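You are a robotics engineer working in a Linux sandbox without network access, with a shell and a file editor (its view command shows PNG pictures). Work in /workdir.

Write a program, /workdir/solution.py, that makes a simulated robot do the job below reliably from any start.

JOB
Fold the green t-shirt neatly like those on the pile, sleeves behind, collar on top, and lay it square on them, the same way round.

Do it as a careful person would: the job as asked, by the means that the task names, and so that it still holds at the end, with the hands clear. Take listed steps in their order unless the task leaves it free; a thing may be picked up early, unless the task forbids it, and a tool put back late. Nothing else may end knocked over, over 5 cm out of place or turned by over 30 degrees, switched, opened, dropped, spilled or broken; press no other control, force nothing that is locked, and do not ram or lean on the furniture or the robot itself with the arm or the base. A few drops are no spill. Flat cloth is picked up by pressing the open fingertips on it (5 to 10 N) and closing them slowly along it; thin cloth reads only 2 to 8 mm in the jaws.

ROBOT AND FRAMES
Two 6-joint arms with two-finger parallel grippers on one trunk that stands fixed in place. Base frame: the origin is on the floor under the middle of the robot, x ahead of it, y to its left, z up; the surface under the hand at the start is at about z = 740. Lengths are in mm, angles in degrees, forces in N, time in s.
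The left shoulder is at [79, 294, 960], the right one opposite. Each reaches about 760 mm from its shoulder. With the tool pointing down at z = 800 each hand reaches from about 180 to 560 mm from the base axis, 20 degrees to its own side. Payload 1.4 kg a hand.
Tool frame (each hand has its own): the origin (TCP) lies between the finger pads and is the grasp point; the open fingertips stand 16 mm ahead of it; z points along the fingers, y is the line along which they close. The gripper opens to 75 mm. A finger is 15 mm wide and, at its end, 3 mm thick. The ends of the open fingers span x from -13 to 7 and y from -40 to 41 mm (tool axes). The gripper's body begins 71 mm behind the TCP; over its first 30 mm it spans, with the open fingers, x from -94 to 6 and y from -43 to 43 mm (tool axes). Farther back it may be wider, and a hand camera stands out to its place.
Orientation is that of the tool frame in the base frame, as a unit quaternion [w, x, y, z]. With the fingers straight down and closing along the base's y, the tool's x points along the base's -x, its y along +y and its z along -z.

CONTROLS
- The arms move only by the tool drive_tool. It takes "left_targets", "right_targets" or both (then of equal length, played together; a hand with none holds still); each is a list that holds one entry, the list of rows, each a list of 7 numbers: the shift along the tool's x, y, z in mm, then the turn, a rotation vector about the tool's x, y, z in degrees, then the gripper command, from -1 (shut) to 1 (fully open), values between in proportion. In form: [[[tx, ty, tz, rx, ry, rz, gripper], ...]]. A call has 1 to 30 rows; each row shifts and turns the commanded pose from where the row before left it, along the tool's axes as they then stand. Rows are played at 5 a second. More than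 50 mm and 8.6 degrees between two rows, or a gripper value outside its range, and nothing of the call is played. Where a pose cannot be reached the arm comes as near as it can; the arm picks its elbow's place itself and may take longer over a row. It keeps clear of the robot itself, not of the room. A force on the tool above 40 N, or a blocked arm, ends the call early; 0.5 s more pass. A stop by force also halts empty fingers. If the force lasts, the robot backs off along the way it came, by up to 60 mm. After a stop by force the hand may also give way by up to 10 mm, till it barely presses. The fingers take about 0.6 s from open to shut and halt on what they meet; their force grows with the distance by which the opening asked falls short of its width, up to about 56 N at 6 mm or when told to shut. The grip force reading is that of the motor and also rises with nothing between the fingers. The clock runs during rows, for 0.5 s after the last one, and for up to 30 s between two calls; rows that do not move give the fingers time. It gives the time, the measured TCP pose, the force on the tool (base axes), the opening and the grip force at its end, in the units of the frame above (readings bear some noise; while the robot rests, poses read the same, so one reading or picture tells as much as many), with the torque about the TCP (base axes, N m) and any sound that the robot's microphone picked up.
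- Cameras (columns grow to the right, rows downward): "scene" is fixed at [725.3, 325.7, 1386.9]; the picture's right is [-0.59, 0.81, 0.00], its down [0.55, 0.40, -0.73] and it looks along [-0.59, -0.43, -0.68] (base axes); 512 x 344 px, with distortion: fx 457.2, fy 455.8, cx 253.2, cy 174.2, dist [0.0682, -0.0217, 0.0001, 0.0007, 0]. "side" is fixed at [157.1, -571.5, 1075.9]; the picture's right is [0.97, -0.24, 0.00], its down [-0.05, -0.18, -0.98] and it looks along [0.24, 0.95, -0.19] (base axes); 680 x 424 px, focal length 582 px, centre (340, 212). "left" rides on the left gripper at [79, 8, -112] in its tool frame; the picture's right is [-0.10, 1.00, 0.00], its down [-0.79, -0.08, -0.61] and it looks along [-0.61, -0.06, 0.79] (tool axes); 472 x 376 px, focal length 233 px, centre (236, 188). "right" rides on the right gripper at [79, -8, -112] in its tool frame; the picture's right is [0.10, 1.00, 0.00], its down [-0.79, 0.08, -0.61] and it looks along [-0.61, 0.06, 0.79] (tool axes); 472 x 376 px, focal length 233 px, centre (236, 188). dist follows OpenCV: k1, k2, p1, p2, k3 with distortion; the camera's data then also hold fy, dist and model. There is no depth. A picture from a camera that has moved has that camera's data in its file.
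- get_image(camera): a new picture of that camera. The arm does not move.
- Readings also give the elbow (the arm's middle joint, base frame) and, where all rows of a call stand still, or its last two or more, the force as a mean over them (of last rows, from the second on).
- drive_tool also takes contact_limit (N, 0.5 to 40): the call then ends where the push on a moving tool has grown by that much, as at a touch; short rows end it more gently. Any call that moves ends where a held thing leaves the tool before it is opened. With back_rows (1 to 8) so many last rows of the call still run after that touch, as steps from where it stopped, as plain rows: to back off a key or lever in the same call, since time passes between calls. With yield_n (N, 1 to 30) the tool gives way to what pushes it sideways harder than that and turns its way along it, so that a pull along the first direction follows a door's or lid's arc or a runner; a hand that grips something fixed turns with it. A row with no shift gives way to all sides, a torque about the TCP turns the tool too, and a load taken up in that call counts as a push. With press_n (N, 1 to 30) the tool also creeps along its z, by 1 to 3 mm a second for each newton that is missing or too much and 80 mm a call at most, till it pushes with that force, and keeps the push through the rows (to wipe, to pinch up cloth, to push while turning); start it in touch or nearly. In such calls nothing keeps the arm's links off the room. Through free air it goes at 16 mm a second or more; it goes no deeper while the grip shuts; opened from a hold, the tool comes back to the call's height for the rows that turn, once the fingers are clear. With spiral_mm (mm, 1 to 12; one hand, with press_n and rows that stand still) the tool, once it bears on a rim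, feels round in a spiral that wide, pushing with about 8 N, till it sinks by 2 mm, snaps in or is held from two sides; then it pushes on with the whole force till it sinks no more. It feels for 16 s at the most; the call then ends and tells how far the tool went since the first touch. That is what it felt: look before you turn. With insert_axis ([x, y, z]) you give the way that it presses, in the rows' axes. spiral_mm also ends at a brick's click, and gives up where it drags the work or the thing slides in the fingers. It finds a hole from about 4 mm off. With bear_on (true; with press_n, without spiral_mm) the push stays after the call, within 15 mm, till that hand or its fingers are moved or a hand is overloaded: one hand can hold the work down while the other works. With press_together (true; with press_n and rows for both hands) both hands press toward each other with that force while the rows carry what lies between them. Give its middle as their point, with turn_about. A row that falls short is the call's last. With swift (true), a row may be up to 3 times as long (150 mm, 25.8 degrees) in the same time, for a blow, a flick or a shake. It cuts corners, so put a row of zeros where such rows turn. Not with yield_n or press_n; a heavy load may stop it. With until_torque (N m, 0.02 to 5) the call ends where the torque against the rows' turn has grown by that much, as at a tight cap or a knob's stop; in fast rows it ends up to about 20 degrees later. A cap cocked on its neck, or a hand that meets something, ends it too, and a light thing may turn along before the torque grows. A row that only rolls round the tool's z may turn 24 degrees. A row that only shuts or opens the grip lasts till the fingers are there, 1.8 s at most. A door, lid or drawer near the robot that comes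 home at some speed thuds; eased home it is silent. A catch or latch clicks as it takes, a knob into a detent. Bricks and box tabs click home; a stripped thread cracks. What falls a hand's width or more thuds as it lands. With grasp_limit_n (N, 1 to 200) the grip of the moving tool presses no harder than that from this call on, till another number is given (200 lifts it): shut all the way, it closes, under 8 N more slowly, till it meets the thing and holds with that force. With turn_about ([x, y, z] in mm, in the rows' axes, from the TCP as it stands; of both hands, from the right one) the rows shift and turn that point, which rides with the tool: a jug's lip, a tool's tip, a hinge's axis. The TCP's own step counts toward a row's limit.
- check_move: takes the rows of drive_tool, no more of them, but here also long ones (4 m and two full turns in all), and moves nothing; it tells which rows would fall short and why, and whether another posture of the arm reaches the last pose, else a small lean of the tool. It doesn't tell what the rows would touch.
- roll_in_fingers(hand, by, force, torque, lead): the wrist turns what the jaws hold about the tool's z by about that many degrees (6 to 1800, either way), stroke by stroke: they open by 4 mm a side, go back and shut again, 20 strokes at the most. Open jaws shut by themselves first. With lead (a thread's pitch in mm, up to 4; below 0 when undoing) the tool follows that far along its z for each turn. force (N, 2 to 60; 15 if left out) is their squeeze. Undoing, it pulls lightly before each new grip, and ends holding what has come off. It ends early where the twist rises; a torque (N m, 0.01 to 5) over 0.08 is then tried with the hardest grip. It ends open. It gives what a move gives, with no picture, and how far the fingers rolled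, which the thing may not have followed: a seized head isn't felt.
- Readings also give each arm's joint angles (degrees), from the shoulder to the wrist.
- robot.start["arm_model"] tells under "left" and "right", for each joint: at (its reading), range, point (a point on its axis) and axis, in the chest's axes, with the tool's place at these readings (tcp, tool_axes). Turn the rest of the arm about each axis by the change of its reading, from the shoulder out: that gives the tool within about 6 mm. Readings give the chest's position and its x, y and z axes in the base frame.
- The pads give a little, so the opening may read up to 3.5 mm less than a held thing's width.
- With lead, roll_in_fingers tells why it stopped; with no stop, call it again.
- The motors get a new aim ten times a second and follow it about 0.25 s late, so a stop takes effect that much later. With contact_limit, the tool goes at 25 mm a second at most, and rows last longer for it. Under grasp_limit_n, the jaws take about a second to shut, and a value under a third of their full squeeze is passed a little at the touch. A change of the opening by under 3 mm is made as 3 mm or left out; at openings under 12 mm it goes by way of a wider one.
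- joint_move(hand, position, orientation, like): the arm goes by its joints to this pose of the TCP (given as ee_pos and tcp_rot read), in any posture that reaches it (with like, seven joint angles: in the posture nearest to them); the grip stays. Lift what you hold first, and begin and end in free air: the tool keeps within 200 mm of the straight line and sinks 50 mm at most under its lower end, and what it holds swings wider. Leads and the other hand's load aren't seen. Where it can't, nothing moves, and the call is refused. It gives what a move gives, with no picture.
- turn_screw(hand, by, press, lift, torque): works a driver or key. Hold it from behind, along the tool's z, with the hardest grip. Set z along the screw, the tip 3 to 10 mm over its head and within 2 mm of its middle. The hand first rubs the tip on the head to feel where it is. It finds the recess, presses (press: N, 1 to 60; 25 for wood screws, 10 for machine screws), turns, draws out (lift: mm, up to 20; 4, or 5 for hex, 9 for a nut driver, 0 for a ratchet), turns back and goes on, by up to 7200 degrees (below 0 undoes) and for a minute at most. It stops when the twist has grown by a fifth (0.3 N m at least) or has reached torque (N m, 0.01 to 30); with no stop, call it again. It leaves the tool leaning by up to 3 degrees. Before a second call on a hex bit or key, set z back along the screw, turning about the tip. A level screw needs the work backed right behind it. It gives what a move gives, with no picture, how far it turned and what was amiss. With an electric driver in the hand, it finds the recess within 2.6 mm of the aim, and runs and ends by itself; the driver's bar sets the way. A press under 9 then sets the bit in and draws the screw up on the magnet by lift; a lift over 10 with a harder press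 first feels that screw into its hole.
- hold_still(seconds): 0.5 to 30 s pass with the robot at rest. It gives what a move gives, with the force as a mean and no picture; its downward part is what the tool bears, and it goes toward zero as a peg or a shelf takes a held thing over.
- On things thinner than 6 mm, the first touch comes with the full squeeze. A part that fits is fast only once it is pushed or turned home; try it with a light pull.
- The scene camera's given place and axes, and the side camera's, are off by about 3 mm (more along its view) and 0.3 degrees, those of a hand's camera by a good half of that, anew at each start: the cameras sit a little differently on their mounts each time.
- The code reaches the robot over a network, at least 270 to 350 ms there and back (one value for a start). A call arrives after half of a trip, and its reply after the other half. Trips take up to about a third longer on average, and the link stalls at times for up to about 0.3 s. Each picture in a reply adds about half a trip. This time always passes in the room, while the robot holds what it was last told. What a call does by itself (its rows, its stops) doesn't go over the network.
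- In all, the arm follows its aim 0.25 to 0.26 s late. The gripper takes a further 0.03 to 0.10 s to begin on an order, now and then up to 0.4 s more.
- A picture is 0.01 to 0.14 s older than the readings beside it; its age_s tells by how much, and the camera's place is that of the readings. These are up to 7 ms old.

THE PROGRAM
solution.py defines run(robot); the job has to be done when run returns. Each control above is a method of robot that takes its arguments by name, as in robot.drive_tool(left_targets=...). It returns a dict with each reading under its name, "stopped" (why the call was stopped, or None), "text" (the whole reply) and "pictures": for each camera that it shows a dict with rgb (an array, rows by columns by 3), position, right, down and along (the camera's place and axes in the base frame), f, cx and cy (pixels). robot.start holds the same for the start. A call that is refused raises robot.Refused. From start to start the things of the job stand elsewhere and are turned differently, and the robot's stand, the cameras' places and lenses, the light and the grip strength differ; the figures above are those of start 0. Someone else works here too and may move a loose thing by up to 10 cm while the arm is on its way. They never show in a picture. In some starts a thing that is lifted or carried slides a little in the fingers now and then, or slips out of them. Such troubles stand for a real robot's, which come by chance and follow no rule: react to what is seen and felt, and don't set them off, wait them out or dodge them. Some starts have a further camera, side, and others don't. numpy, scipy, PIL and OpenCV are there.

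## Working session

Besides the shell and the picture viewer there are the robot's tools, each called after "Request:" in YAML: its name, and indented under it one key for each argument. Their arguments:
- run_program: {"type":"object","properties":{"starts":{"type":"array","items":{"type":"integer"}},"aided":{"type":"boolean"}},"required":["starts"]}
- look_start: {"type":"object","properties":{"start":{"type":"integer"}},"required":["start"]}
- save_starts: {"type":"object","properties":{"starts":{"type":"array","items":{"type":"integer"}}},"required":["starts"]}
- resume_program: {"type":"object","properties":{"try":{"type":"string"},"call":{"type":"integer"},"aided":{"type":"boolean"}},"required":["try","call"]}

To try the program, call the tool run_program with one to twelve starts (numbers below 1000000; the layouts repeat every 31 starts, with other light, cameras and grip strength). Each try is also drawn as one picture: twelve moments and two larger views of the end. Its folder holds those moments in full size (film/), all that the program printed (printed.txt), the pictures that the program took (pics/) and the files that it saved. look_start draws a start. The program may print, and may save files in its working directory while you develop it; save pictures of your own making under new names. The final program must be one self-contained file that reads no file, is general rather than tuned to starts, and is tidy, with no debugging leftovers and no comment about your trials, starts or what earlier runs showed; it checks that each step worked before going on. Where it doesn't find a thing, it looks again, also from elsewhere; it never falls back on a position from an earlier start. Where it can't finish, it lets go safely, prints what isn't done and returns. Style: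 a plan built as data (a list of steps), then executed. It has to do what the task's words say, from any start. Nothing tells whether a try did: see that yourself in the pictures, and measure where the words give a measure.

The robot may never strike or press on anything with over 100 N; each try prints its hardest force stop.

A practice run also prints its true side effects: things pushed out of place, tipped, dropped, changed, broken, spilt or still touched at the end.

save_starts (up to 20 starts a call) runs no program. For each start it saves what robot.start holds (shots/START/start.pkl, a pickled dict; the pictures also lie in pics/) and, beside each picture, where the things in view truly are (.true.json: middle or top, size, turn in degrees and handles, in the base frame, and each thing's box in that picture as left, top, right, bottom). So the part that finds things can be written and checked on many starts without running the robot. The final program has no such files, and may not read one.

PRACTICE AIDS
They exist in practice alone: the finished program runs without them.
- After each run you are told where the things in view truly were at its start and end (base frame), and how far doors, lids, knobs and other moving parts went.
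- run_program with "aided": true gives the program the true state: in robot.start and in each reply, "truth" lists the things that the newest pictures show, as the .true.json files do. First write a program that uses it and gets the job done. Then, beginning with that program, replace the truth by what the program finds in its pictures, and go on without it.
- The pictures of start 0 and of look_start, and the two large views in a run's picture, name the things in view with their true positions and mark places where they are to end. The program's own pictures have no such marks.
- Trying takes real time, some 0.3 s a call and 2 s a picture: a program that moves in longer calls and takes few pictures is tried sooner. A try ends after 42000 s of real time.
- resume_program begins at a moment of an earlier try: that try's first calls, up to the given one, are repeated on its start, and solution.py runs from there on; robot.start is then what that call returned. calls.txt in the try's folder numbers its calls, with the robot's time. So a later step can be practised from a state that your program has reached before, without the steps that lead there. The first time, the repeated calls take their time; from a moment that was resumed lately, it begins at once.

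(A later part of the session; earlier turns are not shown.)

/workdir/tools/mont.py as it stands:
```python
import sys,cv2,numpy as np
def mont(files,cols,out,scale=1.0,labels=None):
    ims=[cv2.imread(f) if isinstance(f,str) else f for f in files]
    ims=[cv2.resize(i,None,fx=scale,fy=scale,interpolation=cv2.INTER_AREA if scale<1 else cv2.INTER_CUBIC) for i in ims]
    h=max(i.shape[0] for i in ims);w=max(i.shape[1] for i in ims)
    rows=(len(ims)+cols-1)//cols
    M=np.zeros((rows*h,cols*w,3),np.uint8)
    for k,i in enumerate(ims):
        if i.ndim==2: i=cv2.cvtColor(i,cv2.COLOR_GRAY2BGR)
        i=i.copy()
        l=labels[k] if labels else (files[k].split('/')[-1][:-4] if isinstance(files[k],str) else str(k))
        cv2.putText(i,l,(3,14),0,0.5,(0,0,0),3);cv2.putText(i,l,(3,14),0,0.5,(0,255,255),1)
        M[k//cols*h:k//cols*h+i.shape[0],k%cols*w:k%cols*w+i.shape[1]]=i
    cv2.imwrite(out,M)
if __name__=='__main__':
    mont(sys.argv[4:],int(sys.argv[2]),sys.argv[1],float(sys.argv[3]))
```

```bash
cd /workdir && cat src/h_job.py src/i_plan.py
```

```text
# ---------------------------------------------------------------- the job

SURVEY = [[0, 0, 80, 80, 90, 0], [0, 20, 60, 84, 75, -90], [0, 0, 80, 84, 120, -90], [0, 20, 110, 45, 115, -80],
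          [-10, 35, 80, 50, 90, 20], [0, 15, 90, 70, 90, 30], [-20, 10, 70, 84, 90, 60], [0, 0, 80, 84, 90, 90],
          [0, 0, 80, 84, 70, 90], [20, 10, 70, 84, 74, 110]]
SWEEP = [{"right": [-50, 0, 95, 84, 80, 100]}, {"right": [-55, 25, 55, 84, 85, 35]}] + [
    {"left": [l, 22, 58, 84, 66, 90 + l], "right": [r, 22, 58, 84, 66, 90 + r]}
    for l, r in ((14, -50), (-8, -30), (-30, -8), (-50, 14))]
ELSEWHERE = [{h: q for h in HANDS} for q in ([-20, 5, 75, 84, 90, 0], [0, 5, 75, 84, 90, 90], [18, 10, 70, 84, 72, 108])]

INSET = 33.                 # the hands hold the cross fold this far inside its ends
TURN_Z = 292.               # from this height the hands fold the hanging shirt back over its far flap


class Job:
    def __init__(self, robot):
        self.rig = Rig(robot.start)
        self.hands = Hands(robot, self.rig)
        self.views, self.thorough = None, False
        self.pile = self.home = self.staging = self.half = None
        self.pile_z = TABLE_Z + 39

    # ------------------------------------------------------------ looking

    def pictures(self, postures, hands=HANDS):
        views = []
        for goals in postures:
            goals = {h: q for h, q in goals.items() if h in hands}
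            self.hands.must(self.hands.posture(goals))
            views += [self.hands.look(h) for h in goals]
        return views

    def top(self, z=TABLE_Z + 3):
        """The table from above; it is looked at anew if anything may have changed."""
        if self.views is None:
            self.views = self.pictures(SWEEP + (ELSEWHERE if self.thorough else []))
        return TopView(self.views, self.rig.table, z)

    def see_pile(self):
        cloth = self.top(self.pile_z).cloth
        if self.half:
            cloth = cloth & ~footprint(self.half.blob.rim)
        try:
            self.pile = find_pile(cloth, self.pile)
        except Again:
            if not (self.pile and self.pile.still_in(cloth)):
                raise
        return self.pile

    def shirt_in(self, top):
        found = patches(top.cloth & ~footprint(self.pile.outline(16)))
        if not found or found[0].area < 50000:
            raise Again("the shirt is not in sight")
        return found[0]

    def see_shirt(self):
        self.see_pile()
        return self.shirt_in(self.top())

    def read_shirt(self, blob, collar, z):
        """Finds the lettering on a shirt; if no picture shows all of it, a hand goes to look from right above."""
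        sign = TopView.place(np.argwhere(self.top(z).print & blob.mask)[:, ::-1])
        if len(sign) < 60:
            raise Again("the shirt does not lie face up")
        sign = np.median(sign, axis=0)
        readings = [line for line in (read_lettering(v, sign, z) for v in self.views) if line]
        if not readings:
            spot = sign - 52 * compass(collar)
            hand = "left" if spot[1] > 0 else "right"
            out = heading(spot - shoulder(hand)[:2])
            yaw = out + wrap(collar - out, 180)
            self.hands.park(*HANDS)
            self.hands.hover({hand: (spot - 15 * compass(yaw), tool(yaw))}, 1., z + 270)
            self.views.append(self.hands.look(hand))
            readings = [read_lettering(self.views[-1], sign, z)]
        if not readings[0]:
            raise Again("the shirt's lettering was not made out")
        return Shirt(blob, readings)

    def approach(self, grasps, opening, z=TABLE_Z + 3, height=20.):
        """Hovers over the places of a grasp and checks there that the cloth still lies as it was seen."""
        before, self.views = self.top(z), None
        idle = [h for h in HANDS if h not in grasps]
        if idle:
            self.hands.park(*idle)
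        self.hands.hover(grasps, opening, z + 102)
        hand, (xy, _) = next(iter(grasps.items()))
        view = self.hands.look(hand)
        now = TopView([view], self.rig.table, z)
        changed = before.cloth & ~now.cloth | now.cloth & ~before.covers(view.pose[0] - z * UP, height)
        changed &= now.seen & before.seen & footprint(Frame(xy, 0).box(340, 340))
        if z < TABLE_Z + 10:
            changed &= ~footprint(self.pile.outline(70))
        elif self.half:
            changed &= self.half.blob.field > 70
        if cv2.erode(np.uint8(changed), disc(6)).sum() > 60:
            raise Again("the cloth has been moved")

    # ------------------------------------------------------------ steps

    def calibrate(self):
        views = self.pictures([{h: q for h in HANDS} for q in SURVEY] + (ELSEWHERE if self.thorough else []))
        self.views = self.pictures(SWEEP)
        if self.rig.fit(views + self.views + [self.hands.look("scene")]) < .55:
            raise Again("the table's edges were not made out")

    def make_room(self):
        """Slides the pile aside if it stands where the heap has to be drawn to."""
        heap = Heap(self.see_shirt())
        if reach("right", plan_drag(heap, self.pile, self.rig.table[0])[1]) > PINCH_REACH + 5:
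            room = self.pile.outline()[:, 1].min() - self.rig.table[2]
            self.slide(self.pile, Frame(self.pile.at(0, -min(room - 20, 130)), self.pile.heading))

    def draw_heap_near(self):
        for _ in range(2):
            heap = Heap(self.see_shirt())
            shift, _ = plan_drag(heap, self.pile, self.rig.table[0])
            if reach("right", heap.shoulder) < PINCH_REACH or np.linalg.norm(shift) < 25:
                break
            xy = heap.tip + 20 * compass(heap.axis)
            grasp = {"right": (xy, pinch_axes("right", xy, heap.axis - 76))}
            self.approach(grasp, .8, height=60.)
            self.hands.pinch(grasp)
            self.hands.haul({"right": [(*xy, 774), (*(xy + shift + 12 * unit(shift)), 774)]})
            self.hands.release("right")
        if reach("right", Heap(self.see_shirt()).shoulder) > FULL_REACH:
            raise Again("the heap's shoulder is out of reach")

    def spread(self):
        """Hangs the shirt by one side, from shoulder and hem, and lays it out face up."""
        hands, heap = self.hands, Heap(self.see_shirt())
        xy = Frame(heap.shoulder, heap.shoulder_out).at(-16, -12)
        grasp = {"right": (xy, pinch_axes("right", xy, heap.shoulder_out))}
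        twist = {"right": wrap(yaw_of(grasp["right"][1]) - heap.shoulder_out, 180)}
        self.approach(grasp, .6, height=60.)
        hands.pinch(grasp)

        def hem_grasp(corner):
            inside = corner - 22 * compass(heap.hem_out)
            return {"left": (inside, pinch_axes("left", inside, heap.hem_out - 180))}

        grasp = hem_grasp(heap.hem)
        aside = plan_aside(hands.aim("right"), heap, grasp["left"])
        hands.haul({"right": [(*xy, 816), aside]})
        hands.hover(grasp, .3)
        close_up = patches(TopView([hands.look("left")], self.rig.table).cloth)
        if close_up and abs(close_up[0].outside(heap.hem[None])[0]) < 25:
            grasp = hem_grasp(close_up[0].extreme(heap.hem_out, heap.hem, 35))
        twist["left"] = wrap(yaw_of(grasp["left"][1]) - heap.hem_out, 180)
        hands.pinch(grasp)

        y = max(self.pile.outline()[:, 1].max() + 375, min(90, self.rig.table[3] - 350))
        hands.haul({"right": [(aside[0], aside[1] - 40, 965), (420, y - 245, 1036, twist["right"])],
                    "left": [(*grasp["left"][0], 835), (420, y + 245, 1036, twist["left"])]})
        span = hands.stretch((420, y, 1036), 570, 720, twist) + 5
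        hands.haul_pair([(392, y, 1284), (287, y, 1272)], span, twist)
        hands.haul_pair([(280, y, 1188), (385, y, 1066), (588, y, 867), (701, y, 773)], span, twist)
        hands.release(*HANDS)

    def see_body(self):
        body = self.read_shirt(self.see_shirt(), -90, TABLE_Z + 5)
        if (abs(wrap(body.heading + 90)) > 30 or body.room(0, 0, 180) < HEM - 70
                or min(body.room(CREASE, 0, deg) for deg in (90, -90)) < SIDE):
            raise Again("the shirt does not lie spread out")
        return body

    def straighten(self):
        """Draws the spread shirt nearer by its near side; that pulls it square and rolls its far side out."""
        hands, body = self.hands, self.see_body()
        corner = body.blob.extreme(body.heading - 135, body.at(-HEM, -SEAM), 150)
        places = {"left": corner + spin(body.heading) @ [45, 36], "right": body.at(150, 30 - SEAM)}
        grasps = {h: (xy, pinch_axes(h, xy, -90 * SIGN[h], 360)) for h, xy in places.items()}
        self.approach(grasps, .3)
        hands.pinch(grasps)
        x = max(NEAREST_X + 4, self.rig.table[0] + 25)
        hands.haul({h: [(*xy, TABLE_Z + 16), (x - 4, xy[1] + SIGN[h] * 12, TABLE_Z + 16)] for h, xy in places.items()})
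        hands.release(*HANDS, opening=0.)

    def fold_across(self):
        """Lifts the shirt by its middle, so that the hem falls behind, and lays it down with the collar away."""
        hands, body = self.hands, self.see_body()
        near = body.at(CREASE, INSET - min(body.room(CREASE, 0, -90), SEAM))
        wanted = min(body.room(CREASE, 0, 90), SEAM) - INSET
        far = next(xy for xy in (body.at(CREASE, wanted - less) for less in range(0, 400, 5))
                   if reach("left", xy) < PINCH_REACH + 20)
        grasps = {h: (xy, pinch_axes(h, xy, body.heading + 90, 360)) for h, xy in (("right", near), ("left", far))}
        twist = {h: yaw_of(R) - body.heading for h, (_, R) in grasps.items()}
        self.approach({"right": grasps["right"]}, .6)
        hands.pinch({"right": grasps["right"]}, 2.4)
        hands.join("left", grasps["left"], .6, least=2.4)

        middle, span = (near + far) / 2, np.linalg.norm(far - near)
        raised = (445, middle[1], 890, body.heading + 22)
        hands.haul_pair([(*middle, 785, body.heading + 3), raised], span + 10, twist)
        span = hands.stretch(raised, span + 30, span + 120, twist)
        self.staging = plan_staging(self.home or self.pile, self.rig.table[0])
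        fold = halved_at(self.staging, self.rig.table[0])

        def over_fold(ahead, z):
            return (*fold.at(ahead, span / 2 + INSET - SEAM - 15), z, fold.heading)

        hands.haul_pair([(455, 140, 1050, -55), (490, 170, 1130, -38), (560, 200, 1160, -22), over_fold(375, 1160)],
                        span, twist)
        hands.haul_pair([over_fold(340, 1078), over_fold(60, 792), over_fold(20, 762)], span, twist)
        hands.release(*HANDS, opening=0.)

    def see_half(self):
        half = self.read_shirt(self.see_shirt(), self.staging.heading, TABLE_Z + 9)
        if abs(wrap(half.heading)) > 50 or max(abs(half.room(0, left, 180) + CREASE) for left in (-SIDE, 0)) > 45:
            raise Again("the shirt does not lie folded in half")
        self.half = half

    def fetch_pile(self):
        """Slides the pile, under the open fingertips, to where both hands reach over it."""
        for _ in range(3):
            pile = self.see_pile()
            if np.linalg.norm(pile.origin - self.staging.origin) < 45:
                return
            self.slide(pile, self.staging)
        raise Trouble("the pile does not follow the hand")

    def slide(self, pile, goal):
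        hands = self.hands
        # The soft arm trails its aim, in place and in turn.
        beyond = goal.origin + 22 * unit(goal.origin - pile.origin)
        way = np.linspace([*pile.origin, pile.heading], [*beyond, goal.heading + .35 * (goal.heading - pile.heading)], 7)
        for lean in range(0, 50, 5):
            axes = [tool(deg, lean) for deg in way[:, 2]]
            if min(slack("right", *tips_at(w[:2], self.pile_z + dz, R)[:2])
                   for w, R in zip(way, axes) for dz in (-28, 40)) > 3:
                break
        self.approach({"right": (pile.origin, axes[0])}, 1., self.pile_z)
        self.home = self.home or pile
        for z in np.arange(self.pile_z - 2, TABLE_Z - 20, -12):
            hands.must(hands.move({"right": [tips_at(pile.origin, dz, axes[0]) for dz in (z + 12, z)]}, 25.))
            if hands.tips("right")[2] - z > 18:
                break
        self.pile_z, self.pile = hands.tips("right")[2], pile.placed(goal)
        hands.must(hands.move({"right": [tips_at(w[:2], self.pile_z - 26, R) for w, R in zip(way, axes)]}, 22.))
        here, R = hands.tips("right")[:2], hands.at("right")[1]
        hands.must(hands.move({"right": [tips_at(here, self.pile_z + dz, R) for dz in (-10, 8, 70)]}))

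    def fold_sides(self):
        """Lifts the halved shirt by its right fold line, so that flap and sleeve fall behind,
        lays its left flap on the pile and folds the rest over it."""
        self.see_half()
        hands, pile, half = self.hands, self.pile, self.half
        below = half.room(0, -SIDE, 180)
        places = {"left": half.at(16 - below, -SIDE), "right": half.at(min(SHOULDER, half.room(0, -SIDE, 0) - 22), -SIDE)}
        grasps = {h: (xy, pinch_axes(h, xy, half.heading, 360)) for h, xy in places.items()}
        twist = {h: yaw_of(R) - half.heading - 90 for h, (_, R) in grasps.items()}
        self.approach({"left": grasps["left"]}, .6)
        hands.pinch({"left": grasps["left"]}, 2.4)
        hands.join("right", grasps["right"], .8, least=4.5, onward=-14 * compass(half.heading))
        self.half = None

        middle, span = (places["left"] + places["right"]) / 2, np.linalg.norm(places["left"] - places["right"])
        raised = (410, middle[1] + 20, 935, half.heading + 85)
        hands.haul_pair([(*middle, 805, half.heading + 90), raised], span + 5, twist)
        span = hands.stretch(raised, span + 25, span + 110, twist) - 4
        back = 16 - (below + PEAK) / 2

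        def over_pile(left, height, askew=0.):
            shoulder_at = pile.at(back + span, left)
            return (*(shoulder_at - span / 2 * compass(pile.heading - askew)), self.pile_z + height,
                    pile.heading - askew + 90)

        hands.haul_pair([(405, middle[1], 1195, half.heading + 85), over_pile(100, 502, 12), over_pile(-55, 497, 24)],
                        span, twist)
        hands.haul_pair([over_pile(20, 412, 14), over_pile(131, TURN_Z)], span, twist)
        hands.haul_pair([over_pile(*way) for way in ((51, 213), (-15, 113), (-38, 66), (-108, 33), (-120, 20))],
                        span, twist)
        hands.release(*HANDS)

    def see_stack(self):
        self.see_pile()

    def return_pile(self):
        """Pushes the pile back to its place with the flat of the open fingers."""
        hands = self.hands
        for _ in range(4 if self.home else 0):
            pile = self.see_pile()
            way, _ = plan_push(pile, self.home)
            far = np.linalg.norm(way[-1].origin - pile.origin)
            if far < 14:
                break
            way = way[:9:2] if far > 230 else way[::2]

            def beside(spot, out, z):
                return tips_at(spot.at(0, pile.width / 2 + 10 + out), z, tool(spot.heading + 90, -22), 1.)

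            self.views = None
            hands.park("left")
            hands.hover({"right": (pile.at(0, pile.width / 2 + 45), tool(pile.heading + 90, -22))}, 1., self.pile_z + 85)
            hands.must(hands.move({"right": [beside(pile, 35, TABLE_Z + dz) for dz in (50, 25, 12, 3)]}))
            self.pile = pile.placed(way[-1])
            hands.must(hands.move({"right": [beside(spot, 0, TABLE_Z + 3) for spot in way]}, 22.))
            hands.must(hands.move({"right": [beside(way[-1], 30, TABLE_Z + 10), beside(way[-1], 45, self.pile_z + 85)]}))

    def let_go(self):
        """Lowers whatever is still held onto the middle of the table, and takes both hands away."""
        hands = self.hands
        holding = [h for h in HANDS if hands.holds(h)]
        if holding:
            middle = np.mean([hands.tips(h) for h in holding], axis=0)
            shift = np.array([np.clip(middle[0], 400, 520), np.clip(middle[1], 0, 200), middle[2]]) - middle
            if middle[2] > self.pile_z + 50:
                hands.carry({h: [hands.tips(h) + shift, (*(hands.tips(h) + shift)[:2], 775)] for h in holding})
            hands.release(*holding)
        low = [h for h in HANDS if hands.at(h)[0][2] < self.pile_z + 50]
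        if low:
            hands.carry({h: [hands.tips(h) + 25 * UP, hands.tips(h) + 110 * UP] for h in low}, grip=1.)
        hands.park(*HANDS)


# ---------------------------------------------------------------- the plan

# Each step: what it is for, how it is done, and how it is checked.
PLAN = [
    ("calibrate arms and cameras on the table's edges", Job.calibrate, Job.see_shirt),
    ("make room beside the heap", Job.make_room, None),
    ("bring the heap within reach", Job.draw_heap_near, None),
    ("spread the shirt out", Job.spread, Job.see_body),
    ("pull it straight", Job.straighten, Job.see_body),
    ("fold the hem behind", Job.fold_across, Job.see_half),
    ("bring the pile within reach", Job.fetch_pile, None),
    ("fold the sides and sleeves behind, onto the pile", Job.fold_sides, Job.see_stack),
]
# These are done even when the plan breaks off.
CLOSING = [
    ("put the pile back in its place", Job.return_pile, None),
    ("take the hands away", Job.let_go, None),
]


def attempt(job, action):
    """Runs an action; if it asks for a new look, it gets one from more places, twice at most."""
    for retry in range(3):
        try:
            return action(job)
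        except Again:
            if retry == 2:
                raise
            job.let_go()
            job.views, job.thorough = None, True


def execute(job, steps):
    """Returns True if every step was done and passed its check."""
    for k, (purpose, *actions) in enumerate(steps):
        try:
            for action in filter(None, actions):
                job.thorough = False
                attempt(job, action)
        except (Trouble, job.hands.robot.Refused) as trouble:
            print("Not done: %s (%s)." % ("; ".join(step[0] for step in steps[k:]), trouble))
            job.let_go()
            job.views = None
            return False
    return True


def run(robot):
    job = Job(robot)
    if execute(job, PLAN) & execute(job, CLOSING):
        print("The shirt is folded and lies on the pile.")
```

```bash
cd /workdir && cat src/dev.py; cat tools/build.sh; cat tools/tv.py; cat tools/sub.py; ls runs/034_start434 runs/034_start438 | head -80
```

```text
# ---- development tracer
import os, re, time, glob, pickle, signal, traceback
class Watchdog(BaseException): pass
def _bark(*a): raise Watchdog()
DRY = os.getcwd().startswith('/tmp/dry'); _T0 = time.time(); WALL = 14000; LAST = 99; FIRST = None; SNAP = True
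START = int((re.findall(r'start(\d+)', os.getcwd()) or [-1])[-1])
np.set_printoptions(precision=1, suppress=True, linewidth=200)
_log = open('log.txt', 'a'); _calls = [0]; _n = [0]; STEP = ['']; NOTE = []
def log(*a): print(*a, file=_log, flush=True)
def note(*a): log('#', *a); NOTE.append(' '.join(map(str, a)))
def rnd(x): return np.round(np.asarray(x, float)).astype(int).tolist()
class Counting:
    def __init__(s, r): s._r = r; s.start = r.start; s.Refused = r.Refused
    def __getattr__(s, k):
        f = getattr(s._r, k)
        def g(**kw):
            if time.time() - _T0 > WALL: raise Watchdog()
            _calls[0] += 1; r = f(**kw); s.clock = r.get('clock', getattr(s, 'clock', 0)); return r
        return g
_play = Arms.play
def _traced(self, paths, **kw):
    n = max(map(len, paths.values())); g = lambda h, i: (paths[h][min(i, len(paths[h]) - 1)] if h in paths else self.sent[h])[:2]
    c = min(float(clearance('left', *g('left', i), skeleton('right', *g('right', i)))) for i in range(n)); sl = min(float(slack(h, *w[:2])) for h in paths for w in paths[h])
    low = min(w[0][2] for p in paths.values() for w in p); x = min(w[0][0] for p in paths.values() for w in p)
    self0 = {h: self.sent[h][0][2] for h in paths}
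    t = time.time(); want = {h: p[-1] for h, p in paths.items()}; ok = _play(self, paths, **kw)
    odd = [l for l in self.reply['text'].split('\n') if l and not l.startswith(('left_', 'right_', 'chest', 'clock')) and 'joints allow' not in l and not l.startswith('stops so far')]
    log('c%d %.0fs r%.0f n%d' % (_calls[0], self.reply['clock'], time.time() - t, n), [o[:130] for o in odd] or '', 'NEAR %d' % c if c < 152 else '', 'SLACK %.0f' % sl if sl < -.5 else '', 'LOWX %d' % x if x < 228 and low < 900 else '', 'DIP %d' % low if kw.get('swift') and low < min(min(self0[h], want[h][0][2]) for h in paths) - 5 and low < 900 else '',
        *['| %s %s l%d e%s F%s g%.1f' % (h[0], rnd(self.at(h)[0]), np.degrees(np.arccos(-self.at(h)[1][2, 2])), rnd(self.read(h)[0] - want[h][0]), rnd(self.force(h)), self.gap(h)) for h in paths] if low < 1000 or not kw.get('swift') else [])
    if odd and not DRY: NOTE.append('c%d %s' % (_calls[0], odd[0][:70]))
    return ok
Arms.play = _traced
_haul = Hands.haul
def _snapped(self, tracks, *a):
    try: _haul(self, tracks, *a)
    finally:
        if SNAP and not DRY and len(tracks) == 2 and self.at('left')[0][2] > 1060: self.robot.get_image(camera='scene')
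Hands.haul = _snapped
def paint(views, z=TABLE_Z + 3):
    T = TopView; rows, cols = np.indices(T.SHAPE, dtype=np.float32); grid = np.stack([T.X0 - T.CELL * rows, T.Y0 - T.CELL * cols, np.full_like(rows, z)], -1)
    colour = np.zeros(T.SHAPE + (3,), np.float32); total = np.zeros(T.SHAPE, np.float32)
    for v in views:
        uv = v.project(grid); w, g, y = v.classes(); inner = cv2.distanceTransform(np.pad(np.uint8(v.unblocked()), 1), cv2.DIST_L2, 3)[1:-1, 1:-1]
        L = cv2.remap(np.dstack([w | g | y, np.minimum(inner / 10, 1)]).astype(np.float32), uv, None, cv2.INTER_LINEAR)
        ray = grid - np.float32(v.pose[0]); far = np.linalg.norm(ray, axis=-1); weight = L[..., 1] * (np.abs(ray[..., 2]) / far) ** 6 * (2.2 * v.f[0] / far) ** 2
        level = np.median(v.rgb[w], axis=0) if w.sum() > 500 else np.median(v.rgb, axis=(0, 1))
        rgb = cv2.remap(v.rgb, uv, None, cv2.INTER_CUBIC) * np.float32([190, 150, 105] / (level + 1))
        sharp = np.float32(weight ** 6 * (.02 + ndi.maximum_filter(L[..., 0], 9)) ** 3); colour += rgb * sharp[..., None]; total += sharp
    return np.ascontiguousarray(np.uint8(np.clip(colour / (total[..., None] + 1e-30), 0, 255))[..., ::-1])
_pictures = Job.pictures; _pending = []
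def flush(job):
    for name, V in _pending:
        z = job.pile_z + 8 if name.endswith(('fold_sides', 'return_pile')) else TABLE_Z + 3
        cv2.imwrite(name + '.png', paint(V, z)); top = TopView(V, job.rig.table, z)
        np.savez_compressed(name, cloth=top.cloth, print=top.print, seen=top.seen, calls=[v.call for v in V])
    _pending.clear()
def _kept(self, postures, hands=HANDS):
    V = _pictures(self, postures, hands)
    if len(V) < 18 and not DRY:
        _pending.append(('top%02d_%s' % (_n[0], STEP[0]), V)); _n[0] += 1
    return V
Job.pictures = _kept
_look = Arms.look
def _numbered(self, cam): v = _look(self, cam); v.call = _calls[0]; return v
Arms.look = _numbered
def brief(o): return '%s %.0f L%.0f W%.0f neck%.0f fill%.2f' % (rnd(o.origin), o.heading, o.length, o.width, o.neck, o.fill)
def watch(cls, name, tell):
    f = getattr(cls, name)
    def g(self, *a, **k):
        r = f(self, *a, **k); tell(self, r, *a); return r
    g.__name__ = name; setattr(cls, name, g)
    for steps in (PLAN, CLOSING): steps[:] = [tuple(g if x is f else x for x in s) for s in steps]
watch(Job, 'see_pile', lambda j, r: log('pile', brief(r)))
watch(Shirt, '__init__', lambda b, r, blob, lines: log('shirt', rnd(b.origin), '%.1f' % b.heading, 'n%d' % len(lines), 'sides', [b.room(CREASE + 20, 0, d) for d in (-90, 90)], 'back', [b.room(0, l, 180) for l in (-SIDE, 0, SIDE)], 'front', [b.room(0, l, 0) for l in (-SIDE, -76, 0, 76, SIDE)]))
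watch(Heap, '__init__', lambda h, r, blob: log('heap', rnd([h.tip, h.shoulder, h.hem]), round(h.axis), 'reach', round(reach('right', h.shoulder)), 'area', round(blob.area)))
watch(Hands, 'stretch', lambda h, r, *a: note('span', round(r)))
watch(Hands, 'pinch', lambda h, r, g, *a: log('pinched', [(k, rnd(v[0]), round(yaw_of(v[1])), rnd(h.tips(k)[:2] - v[0]), h.gap(k)) for k, v in g.items()]))
watch(Rig, 'fit', lambda g, r, *a: log('fit %.2f' % r, g.x))
_attempt = attempt
def attempt(job, action):
    def traced(j):
        try: return action(j)
        except Trouble as e: note(action.__name__, type(e).__name__, e); raise
    if not action.__name__.startswith('see_'): STEP[0] = action.__name__; log('==', STEP[0])
    try: return _attempt(job, traced)
    finally: flush(job)
def pack(o): return (type(o).__name__, {k: pack(v) for k, v in o.__dict__.items()}) if isinstance(o, (Frame, Blob)) else o
def unpack(o):
    if isinstance(o, tuple) and o[0] in ('Frame', 'Oblong', 'Shirt', 'Blob'):
        r = object.__new__(globals()[o[0]]); r.__dict__.update({k: unpack(v) for k, v in o[1].items()}); return r
    return o
def save(job, k):
    h = job.hands
    pickle.dump(dict(k=k, call=_calls[0], clock=h.robot.clock, n=_n[0], rig=job.rig.__dict__, sent=h.sent, grip=h.grip, reply={k: v for k, v in h.reply.items() if k != 'pictures'},
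                     job={k: pack(v) for k, v in job.__dict__.items() if k not in ('rig', 'hands', 'views')}), open('step%d.pkl' % k, 'wb'))
    pickle.dump(job.rig.__dict__, open('rig.pkl', 'wb')); log('CHECKPOINT', k, 'call', _calls[0], 'wall', int(time.time() - _T0))
def restore(robot):
    for f in sorted(glob.glob('/workdir/runs/*_start%d/step*.pkl' % START))[::-1]:
        s = pickle.load(open(f, 'rb'))
        if -.25 < robot.start['clock'] - s['clock'] < 2.5: break
    else: raise SystemExit('no checkpoint')
    job = Job.__new__(Job); job.rig = Rig.__new__(Rig); job.rig.__dict__.update(s['rig']); robot.start = s['reply']; job.hands = Hands(robot, job.rig)
    job.hands.sent, job.hands.grip, job.views = s['sent'], s['grip'], None; job.__dict__.update({k: unpack(v) for k, v in s['job'].items()})
    _calls[0], _n[0] = s['call'], s['n']; robot.clock = s['clock']; log('resumed', f); return job, s['k']
def run(robot):
    try: signal.signal(signal.SIGPROF, _bark); signal.setitimer(signal.ITIMER_PROF, 500, 5)
    except Exception as e: log('no watchdog', e)
    try:
        robot = Counting(robot); job, first = restore(robot) if robot.start['clock'] > 1 else (Job(robot), 0)
        for k, step in list(enumerate(PLAN))[first:LAST]:
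            if not execute(job, [step]): break
            save(job, k + 1)
            if step[1].__name__ == 'fold_sides': note('stack', brief(job.pile))
            if step[1].__name__ == 'fold_across': note('staging', rnd(job.staging.origin), job.staging.heading)
        if LAST > len(PLAN): execute(job, CLOSING)
        if job.home: note('home', rnd(job.pile.origin - job.home.origin), round(job.pile.heading - job.home.heading))
    except BaseException:
        log(traceback.format_exc()); print(traceback.format_exc()[-400:])
    finally:
        try: signal.setitimer(signal.ITIMER_PROF, 0)
        except Exception: pass
    log('wall', int(time.time() - _T0)); print('; '.join(NOTE)[-420:])
#!/bin/bash
# build.sh final | build.sh 'python lines for the dev build' [exp file]
cd /workdir
if [ "$1" = final ]; then cat src/[a-z]_*.py > solution.py; else (cat src/[a-z]_*.py src/dev.py; echo "$1"; [ -n "$2" ] && cat "$2") > solution.py; fi
python3 -m py_compile solution.py
"""tv.py out cols scale crop(r0:r1:c0:c1|-) files... : montage of top views with the cloth mask's outline"""
import sys,cv2,numpy as np
sys.path.insert(0,'/workdir/tools')
from mont import mont
r0,r1,c0,c1=map(int,sys.argv[4].split(':')) if sys.argv[4]!='-' else (40,420,60,760)
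ims=[];fs=[f for f in sys.argv[5:] if f.endswith('.png')]
for f in fs: ims.append(cv2.imread(f)[r0:r1,c0:c1])
mont(ims,int(sys.argv[2]),sys.argv[1],float(sys.argv[3]),[f.split('start')[1][:-4] for f in fs])
def sub(f,*pairs):
    s=open(f).read()
    for a,b in pairs:
        assert a in s,(f,a);s=s.replace(a,b)
    open(f,'w').write(s)
runs/034_start434:
calls.txt
film
film.png
log.txt
pics
printed.txt
rig.pkl
solution.py
step1.pkl
step2.pkl
step3.pkl
step4.pkl
step5.pkl
step6.pkl
step7.pkl
top00_calibrate.npz
top00_calibrate.png
top01_draw_heap_near.npz
top01_draw_heap_near.png
top02_spread.npz
top02_spread.png
top03_straighten.npz
top03_straighten.png
top04_fold_across.npz
top04_fold_across.png
top05_fetch_pile.npz
top05_fetch_pile.png
top06_fold_sides.npz
top06_fold_sides.png
top07_fold_sides.npz
top07_fold_sides.png

runs/034_start438:
calls.txt
film
film.png
log.txt
pics
printed.txt
rig.pkl
solution.py
step1.pkl
step2.pkl
step3.pkl
step4.pkl
step5.pkl
step6.pkl
step7.pkl
step8.pkl
top00_calibrate.npz
top00_calibrate.png
top01_draw_heap_near.npz
top01_draw_heap_near.png
top02_spread.npz
top02_spread.png
top03_straighten.npz
top03_straighten.png
top04_fold_across.npz
top04_fold_across.png
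top05_fetch_pile.npz
top05_fetch_pile.png
top06_fold_sides.npz
top06_fold_sides.png
```

```bash
cd /workdir && for s in 438 445 446 434; do echo "=== $s"; sed -n '/== fold_sides/,$p' runs/034_start$s/log.txt | cut -c1-260; done; ls runs/034_start*/top*fold_sides.png
```

```text
=== 438
== fold_sides
pile [449, -219] -13 L343 W271 neck2 fill0.98
c185 265s r2 n5     
c186 267s r1 n6     
shirt [373, 262] -17.9 n1 sides [244.0, 240.0] back [102.0, 103.0, 100.0] front [241.0, 265.0, 255.0, 255.0, 235.0]
c188 269s r1 n1     
c189 271s r1 n4      | l [254, 150, 865] l14 e[2, -2, 5] F[1, 0, 3] g59.7
c191 273s r9 n3      | l [251, 151, 777] l14 e[-1, -2, 6] F[0, 0, 2] g59.7
c192 276s r106 n11      | l [250, 152, 763] l15 e[-2, -2, 7] F[-4, 2, 5] g3.3
pinched [('left', [248, 154], -18, [-2, -1], 3.3)]
c193 278s r56 n3      | l [252, 160, 767] l21 e[1, 2, -4] F[0, -2, 0] g3.3
c194 280s r77 n8      | r [522, 66, 856] l39 e[-1, 2, -2] F[-11, -11, -1] g68.0
c195 282s r49 n3      | r [525, 71, 774] l39 e[2, 6, 5] F[6, 7, 0] g68.0
c196 285s r114 n11      | r [531, 69, 763] l42 e[9, 10, 17] F[-4, -4, 4] g5.0
pinched [('right', [533, 62], -13, [8, 5], 5.0)]
c197 288s r89 n7      | l [270, 191, 942] l22 e[-4, 0, -8] F[-3, 0, -3] g3.3 | r [538, 70, 940] l40 e[-3, 3, -7] F[-9, -7, -4] g5.0
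c198 289s r28 n1      | l [268, 193, 947] l22 e[4, -2, -3] F[6, -3, 1] g3.3 | r [543, 67, 942] l40 e[-7, 4, -5] F[-10, -8, -5] g5.0
c199 290s r32 n1      | l [266, 196, 945] l21 e[11, -4, -5] F[8, -2, 0] g3.3 | r [545, 65, 921] l39 e[-15, 8, -25] F[10, 10, 0] g5.0
# span 318
c200 295s r136 n19      | l [335, -95, 1267] l71 e[11, 6, -11] F[2, -2, 0] g3.0 | r [562, -296, 1268] l74 e[-2, 14, -9] F[7, 0, 5] g5.0
c202 298s r83 n10      | l [315, -42, 1075] l48 e[2, -1, -4] F[7, -6, 3] g3.0 | r [603, -128, 1078] l53 e[-6, 2, 0] F[1, 0, 3] g4.6
c204 303s r119 n13      | l [266, -291, 820] l41 e[6, -3, 12] F[-7, 13, 1] g3.0 | r [558, -360, 814] l40 e[5, 8, 5] F[-1, 1, 3] g4.6
c205 305s r74 n5      | l [261, -283, 862] l39 e[0, 5, -17] F[-3, 7, -3] g30.0 | r [554, -362, 872] l39 e[0, 6, -7] F[-5, 1, -2] g29.7
c206 308s r9 n9      | r [301, -470, 1030] l10 e[-1, 3, -6] F[-2, 4, -5] g74.9
c208 310s r1 n4     
c210 313s r2 n7      | l [434, 105, 1107] l28 e[2, 6, -3] F[1, -1, 1] g74.9 | r [377, -532, 1090] l29 e[-1, -3, -5] F[4, -8, 6] g74.9
c213 315s r1 n3     
c216 318s r1 n3     
c219 321s r1 n3     
pile [462, -222] -12 L369 W273 neck-6 fill0.98
CHECKPOINT 8 call 221 wall 3224
# stack [462, -222] -12 L369 W273 neck-6 fill0.98
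# home [27, 252] -22
wall 3224
=== 445
== fold_sides
pile [476, -213] 3 L346 W277 neck2 fill0.97
c187 254s r2 n5     
c188 256s r1 n6     
shirt [401, 255] -16.8 n1 sides [229.0, 193.0] back [102.0, 101.0, 94.0] front [241.0, 268.0, 257.0, 274.0, 242.0]
c190 258s r1 n1     
c191 260s r1 n4      | l [283, 146, 869] l4 e[4, 2, 8] F[2, -1, 3] g60.0
c193 262s r11 n3      | l [282, 142, 775] l4 e[2, -2, 6] F[1, 1, 2] g60.0
c194 265s r100 n11      | l [280, 145, 762] l4 e[3, -1, 9] F[-1, 1, 7] g6.9
pinched [('left', [278, 145], -17, [1, 0], 6.9)]
c195 266s r44 n2      | l [281, 148, 769] l7 e[2, 1, -2] F[5, -3, -3] g6.3
c196 268s r70 n8      | r [545, 58, 860] l39 e[-10, 0, 3] F[-12, -9, -2] g67.8
c197 270s r47 n3      | r [554, 62, 774] l39 e[-1, 2, 5] F[-12, -12, 2] g67.8
c198 273s r107 n11      | r [564, 68, 761] l42 e[7, 11, 16] F[-4, -3, 3] g3.3
c199 275s r57 n4      | r [559, 61, 763] l40 e[2, 4, -6] F[-2, -2, 0] g67.5
c200 278s r108 n11      | r [556, 70, 760] l42 e[13, 8, 20] F[0, 0, 2] g3.6
c201 280s r53 n4      | r [547, 62, 763] l40 e[4, 1, -5] F[8, 7, -2] g67.2
c202 283s r107 n11  NEAR 149    | r [545, 73, 760] l43 e[15, 8, 23] F[2, 2, 3] g3.9
pinched [('right', [565, 58], -7, [-10, 14], 3.9)]
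c203 285s r54 n6      | l [271, 174, 946] l0 e[3, -4, -5] F[0, 0, -4] g6.3 | r [537, 59, 926] l38 e[-4, -3, -21] F[-8, -6, -5] g3.9
c204 286s r22 n1      | l [269, 176, 953] l1 e[11, -6, 2] F[6, -4, 2] g6.3 | r [544, 63, 951] l40 e[-7, 4, 4] F[-11, -8, -3] g3.9
c205 287s r26 n1      | l [264, 177, 952] l3 e[15, -9, 2] F[6, -3, 1] g6.3 | r [546, 60, 923] l38 e[-15, 7, -24] F[9, 9, 2] g3.9
# span 313
c206 292s r146 n18      | l [334, -130, 1272] l74 e[8, 4, -5] F[0, 1, 0] g6.0 | r [602, -267, 1273] l85 e[-4, 4, -2] F[-9, 2, -5] g3.9
c208 295s r80 n10      | l [306, -79, 1072] l47 e[6, -2, -6] F[6, -4, 2] g6.0 | r [599, -87, 1063] l65 e[-1, 0, -11] F[3, 1, 2] g3.9
c210 300s r97 n13      | l [323, -327, 819] l56 e[9, 0, 13] F[-2, 5, 3] g6.0 | r [606, -327, 807] l42 e[-6, 4, -1] F[-6, 0, 2] g3.9
c211 301s r54 n5      | l [317, -326, 857] l54 e[4, 1, -18] F[-2, 3, -2] g30.0 | r [610, -328, 868] l42 e[-1, 3, -10] F[2, -1, -2] g29.7
c212 304s r10 n10      | r [299, -462, 1030] l11 e[6, 0, -2] F[4, -6, 3] g75.0
c214 306s r1 n4     
c216 309s r1 n7      | l [441, 97, 1102] l26 e[4, -4, -2] F[-1, 0, -1] g74.7 | r [370, -528, 1085] l28 e[0, -4, -6] F[-1, 0, -2] g75.0
c219 312s r1 n3     
c222 314s r1 n3     
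c225 316s r1 n3     
pile [472, -215] 2 L388 W287 neck6 fill0.95
CHECKPOINT 8 call 227 wall 3514
# stack [472, -215] 2 L388 W287 neck6 fill0.95
# home [26, 392] 1
wall 3514
=== 446
== fold_sides
pile [491, -205] -10 L344 W272 neck1 fill0.97
c161 221s r2 n5     
c162 223s r1 n6     
shirt [379, 269] -17.3 n1 sides [238.0, 239.0] back [103.0, 103.0, 99.0] front [230.0, 249.0, 242.0, 245.0, 225.0]
c164 225s r1 n1     
c165 227s r1 n4      | l [259, 161, 864] l9 e[3, 1, 3] F[3, -1, 1] g59.8
c167 229s r8 n3      | l [259, 159, 773] l9 e[3, -1, 3] F[0, 1, 3] g59.8
c168 232s r75 n11      | l [254, 160, 763] l10 e[0, 0, 7] F[0, 0, 7] g6.8
pinched [('left', [254, 161], -17, [-2, 0], 6.8)]
c169 233s r34 n3      | l [254, 166, 768] l16 e[0, 1, -4] F[4, -3, -2] g6.6
c170 236s r67 n8      | r [522, 71, 857] l39 e[-3, -1, 0] F[-9, -8, -1] g68.0
c171 237s r53 n3      | r [525, 72, 771] l39 e[0, -3, 3] F[-9, -11, 1] g68.0
c172 240s r94 n11      | r [535, 84, 762] l41 e[10, 6, 17] F[-6, -6, 3] g3.7
c173 242s r50 n4      | r [530, 77, 763] l41 e[5, -1, -6] F[-1, -2, -2] g67.8
c174 245s r84 n11      | r [528, 89, 761] l43 e[16, 7, 20] F[0, 0, 3] g3.9
c175 247s r47 n4      | r [518, 80, 764] l41 e[7, -2, -5] F[3, 3, 1] g67.8
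c176 250s r97 n11  NEAR 140    | r [517, 92, 761] l43 e[18, 6, 23] F[0, 0, 4] g4.4
pinched [('right', [535, 73], -12, [-8, 18], 4.4)]
c177 252s r82 n6      | l [271, 199, 943] l17 e[-2, 1, -7] F[-2, -1, -5] g6.5 | r [535, 76, 942] l40 e[-4, -1, -5] F[-13, -11, -5] g4.4
c178 253s r34 n1      | l [270, 200, 947] l17 e[6, -2, -3] F[4, -1, 1] g6.5 | r [540, 74, 930] l40 e[-8, 2, -17] F[11, 10, 1] g4.4
c179 254s r29 n1      | l [266, 203, 948] l17 e[12, -4, -2] F[6, -3, 1] g6.5 | r [544, 75, 942] l41 e[-14, 8, -5] F[-14, -7, -3] g4.4
# span 313
c180 259s r134 n18      | l [370, -93, 1270] l79 e[9, 3, -7] F[-2, 4, -5] g6.5 | r [606, -275, 1273] l80 e[1, 11, -4] F[8, 0, 7] g4.4
c182 263s r140 n10      | l [349, -35, 1070] l54 e[3, -1, -8] F[8, -4, 3] g6.3 | r [635, -107, 1083] l57 e[-3, -3, 5] F[0, 0, 2] g4.4
c184 267s r270 n13      | l [313, -282, 818] l49 e[6, 2, 10] F[-7, 12, 2] g6.3 | r [601, -342, 816] l40 e[2, 5, 7] F[2, 1, 2] g4.2
c185 269s r59 n5      | l [307, -279, 862] l47 e[1, 5, -16] F[-1, 1, -5] g30.3 | r [598, -346, 872] l39 e[-1, 1, -8] F[-1, 1, -3] g30.3
c186 272s r10 n9      | r [300, -473, 1033] l9 e[3, -3, -2] F[1, 0, 1] g75.0
c188 274s r1 n4     
c190 276s r1 n7      | l [437, 95, 1105] l28 e[1, -3, -3] F[4, 0, 1] g75.0 | r [378, -534, 1088] l27 e[2, -7, -5] F[4, -6, 4] g75.0
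c193 279s r1 n3     
c196 281s r1 n3     
c199 284s r1 n3     
pile [496, -205] -13 L360 W286 neck8 fill0.97
CHECKPOINT 8 call 201 wall 3376
# stack [496, -205] -13 L360 W286 neck8 fill0.97
# home [11, 211] 5
wall 3376
=== 434
== fold_sides
pile [489, -203] -6 L345 W275 neck3 fill0.98
c185 265s r3 n5     
c186 267s r1 n6     
shirt [379, 276] -16.6 n1 sides [234.0, 236.0] back [107.0, 102.0, 95.0] front [239.0, 269.0, 253.0, 261.0, 236.0]
c188 269s r1 n1     
c189 270s r1 n4      | l [256, 167, 865] l8 e[1, 1, 5] F[1, 1, 2] g59.7
c191 272s r9 n3      | l [257, 166, 774] l9 e[2, 0, 4] F[0, 0, 3] g59.7
c192 276s r103 n11      | l [254, 165, 764] l9 e[2, -1, 9] F[0, 0, 7] g6.8
pinched [('left', [252, 167], -17, [0, -1], 6.8)]
c193 277s r41 n3      | l [254, 168, 768] l10 e[1, 0, -3] F[3, -2, -1] g6.5
c194 280s r65 n8      | r [532, 84, 862] l39 e[-1, 4, 5] F[-12, -9, -2] g68.0
c195 281s r37 n3      | r [539, 83, 779] l40 e[6, 2, 10] F[3, 2, 2] g68.0
c196 284s r94 n11      | r [540, 87, 760] l42 e[10, 9, 15] F[9, 10, 1] g3.2
c197 286s r50 n4  NEAR 151    | r [531, 78, 762] l40 e[2, 0, -7] F[2, 1, -2] g67.5
c198 289s r87 n11  NEAR 140    | r [528, 89, 759] l42 e[13, 7, 18] F[-2, -3, 3] g3.6
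c199 291s r46 n4  NEAR 140    | r [520, 80, 761] l40 e[5, -2, -8] F[0, 1, -1] g67.7
c200 292s r29 n11 ['right hand out of reach, approached as far as the arm can: row 1 (row 1: the arm would meet the other arm; short by 9.0 mm and 0.0'] NEAR 129    | r [516, 81, 761] l40 e[14, -5, 24] F[8, 8, -2] g67.7
c201 293s r32 n4 ['right hand out of reach, approached as far as the arm can: row 1 (row 1: the arm would meet the other arm; short by 16.0 mm and 1.'] NEAR 128    | r [516, 82, 761] l40 e[14, -4, -8] F[7, 6, 0] g67.7
# fold_sides Again the fingers did not get hold of the cloth
c202 295s r41 n5 ['left hand out of reach, approached as far as the arm can: row 3 (row 3: the arm would meet the other arm; short by 3.0 mm and 0.0 '] NEAR 138    | l [253, 167, 769] l11 e[-1, 0, -73] F[3, -1, -2] g29.6
c203 296s r43 n4      | l [248, 170, 875] l11 e[-5, 2, -4] F[-1, 1, -4] g75.0 | r [509, 79, 862] l31 e[-9, 0, -10] F[3, 3, -2] g74.6
c204 299s r2 n8      | l [374, 396, 1085] l16 e[3, 3, -7] F[1, 0, -3] g75.0 | r [361, -409, 1085] l14 e[3, -7, -1] F[4, -2, 6] g74.6
c205 300s r1 n4     
c207 303s r1 n4     
c209 305s r1 n5     
c212 308s r1 n3     
c215 311s r1 n3     
c218 313s r1 n3     
c221 316s r1 n5     
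c224 319s r1 n5     
c227 322s r1 n3     
pile [488, -203] -5 L345 W275 neck3 fill0.97
shirt [372, 260] -14.6 n2 sides [207.0, 230.0] back [114.0, 109.0, 105.0] front [207.0, 253.0, 252.0, 259.0, 235.0]
c230 327s r2 n4     
c231 329s r1 n7      | l [247, 147, 868] l14 e[1, -1, 7] F[2, 0, 2] g60.0
c233 331s r10 n3      | l [247, 147, 778] l13 e[2, -1, 7] F[0, 0, 2] g60.0
c234 334s r89 n11      | l [243, 148, 766] l14 e[-1, 0, 9] F[0, 0, 4] g7.3
pinched [('left', [242, 149], -15, [-3, 1], 7.3)]
c235 336s r42 n3      | l [241, 151, 772] l10 e[0, 0, 0] F[5, -2, -3] g7.0
c236 338s r65 n8 ['right hand out of reach, approached as far as the arm can: row 8 (row 8: the arm would meet the other arm; short by 23.0 mm and 2.'] NEAR 140    | r [510, 63, 874] l38 e[5, -16, 17] F[-2, -2, 1] g67.7
c237 340s r42 n3  NEAR 136    | r [510, 78, 772] l40 e[4, -1, 3] F[3, 4, 2] g67.7
c238 341s r43 n11 ['right hand out of reach, approached as far as the arm can: row 2 (row 2: the arm would meet the other arm; short by 7.0 mm and 0.0'] NEAR 133    | r [506, 77, 762] l40 e[4, -4, 17] F[-1, -1, 1] g67.7
c239 342s r35 n4 ['right hand out of reach, approached as far as the arm can: row 1 (row 1: the arm would meet the other arm; short by 8.0 mm and 0.0'] NEAR 133    | r [506, 77, 762] l40 e[4, -4, -7] F[0, -2, 2] g67.7
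c240 344s r32 n11 ['right hand out of reach, approached as far as the arm can: row 1 (row 1: the arm would meet the other arm; short by 20.0 mm and 0.'] NEAR 122    | r [506, 77, 762] l40 e[18, -8, 21] F[-1, -1, 2] g67.7
c241 345s r30 n4 ['right hand out of reach, approached as far as the arm can: row 1 (row 1: the arm would meet the other arm; short by 21.0 mm and 0.'] NEAR 121    | r [506, 77, 762] l40 e[18, -8, -7] F[0, -2, 1] g67.7
c242 346s r27 n11 ['right hand out of reach, approached as far as the arm can: row 1 (row 1: the arm would meet the other arm; short by 34.0 mm and 0.'] NEAR 111    | r [506, 77, 762] l40 e[31, -11, 25] F[0, -2, 2] g67.7
c243 347s r27 n4 ['right hand out of reach, approached as far as the arm can: row 1 (row 1: the arm would meet the other arm; short by 33.0 mm and 0.'] NEAR 110    | r [506, 77, 762] l40 e[31, -11, -7] F[-1, -2, 2] g67.7
# fold_sides Again the fingers did not get hold of the cloth
c244 348s r41 n5 ['left hand out of reach, approached as far as the arm can: row 4 (row 4: the arm would meet the other arm; short by 32.0 mm and 0.0'] NEAR 138    | l [241, 152, 773] l10 e[0, 0, -69] F[2, -2, -2] g29.9
c245 350s r35 n4      | l [236, 155, 880] l11 e[-5, 3, -3] F[-1, 0, -3] g75.0 | r [506, 78, 862] l33 e[-2, 6, -11] F[4, 4, -1] g74.6
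c246 353s r1 n8      | l [369, 394, 1084] l15 e[-3, 0, -9] F[-3, -2, -5] g75.0 | r [361, -398, 1084] l15 e[2, 5, -2] F[4, 0, 4] g74.6
c247 354s r1 n4     
c249 357s r1 n4     
c251 359s r1 n5     
c254 362s r1 n3     
c257 365s r1 n3     
c260 367s r1 n3     
c263 371s r1 n5     
c266 374s r1 n5     
c269 376s r1 n3     
pile [487, -203] -5 L346 W274 neck2 fill0.97
shirt [368, 259] -16.2 n1 sides [190.0, 233.0] back [113.0, 108.0, 107.0] front [223.0, 265.0, 254.0, 267.0, 238.0]
c272 381s r2 n4     
c273 384s r2 n7      | l [245, 151, 866] l19 e[4, 2, 6] F[3, -2, 0] g59.8
c275 386s r6 n3      | l [242, 147, 779] l19 e[2, -2, 8] F[1, 1, 2] g59.8
c276 389s r69 n11      | l [237, 149, 767] l20 e[-2, -1, 9] F[-1, 1, 5] g6.5
pinched [('left', [235, 150], -16, [-4, 0], 6.5)]
c277 390s r39 n3      | l [233, 153, 772] l11 e[0, 0, 0] F[6, -1, -3] g6.1
c278 393s r53 n8      | r [502, 73, 855] l39 e[-9, 3, -2] F[-10, -10, 0] g67.7
c279 394s r31 n3  NEAR 151    | r [508, 74, 775] l40 e[-4, 4, 6] F[0, 2, 2] g67.7
c280 398s r66 n11      | r [521, 81, 758] l41 e[6, 14, 14] F[-2, -1, 4] g2.9
c281 399s r35 n4      | r [516, 70, 761] l41 e[1, 3, -8] F[3, 3, -1] g67.3
c282 402s r60 n11  NEAR 144    | r [516, 83, 758] l43 e[15, 12, 17] F[4, 5, 4] g3.2
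c283 404s r26 n4  NEAR 143    | r [507, 73, 760] l41 e[6, 1, -9] F[1, 1, -1] g67.3
c284 405s r15 n11 ['right hand out of reach, approached as far as the arm can: row 1 (row 1: the arm would meet the other arm; short by 10.0 mm and 0.'] NEAR 132    | r [503, 73, 760] l41 e[15, -2, 23] F[7, 7, 0] g67.3
c285 406s r16 n4 ['right hand out of reach, approached as far as the arm can: row 1 (row 1: the arm would meet the other arm; short by 15.0 mm and 2.'] NEAR 131    | r [502, 73, 760] l41 e[15, -2, -9] F[7, 7, 0] g67.3
# fold_sides Again the fingers did not get hold of the cloth
c286 410s r48 n5 ['left hand out of reach, approached as far as the arm can: row 3 (row 3: the arm would meet the other arm; short by 3.0 mm and 0.0 '] NEAR 140    | l [232, 153, 773] l11 e[-2, 0, -69] F[2, -1, -2] g29.9
c287 412s r18 n4      | l [230, 156, 880] l11 e[-2, 4, -3] F[-2, 0, -3] g75.0 | r [495, 71, 855] l29 e[-9, 1, -17] F[8, 8, -2] g75.0
c288 414s r1 n8      | l [369, 398, 1087] l15 e[-2, 4, -5] F[-3, -1, -4] g75.0 | r [372, -401, 1090] l14 e[14, 2, 4] F[4, -2, 4] g75.0
# home [-2, 235] -11
wall 3960
runs/034_start434/top06_fold_sides.png
runs/034_start434/top07_fold_sides.png
runs/034_start438/top06_fold_sides.png
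runs/034_start445/top06_fold_sides.png
runs/034_start446/top05_fold_sides.png
```

```bash
cd /workdir && python3 tools/tv.py v/a.png 3 2.2 130:370:370:610 runs/034_start438/top06_fold_sides.png runs/034_start445/top06_fold_sides.png runs/034_start446/top05_fold_sides.png && ls runs/034_start438/film
```

```text
00_0s.png
01_22s.png
02_39s.png
03_62s.png
04_88s.png
05_107s.png
06_137s.png
07_161s.png
08_198s.png
09_247s.png
10_295s.png
11_322s.png
```

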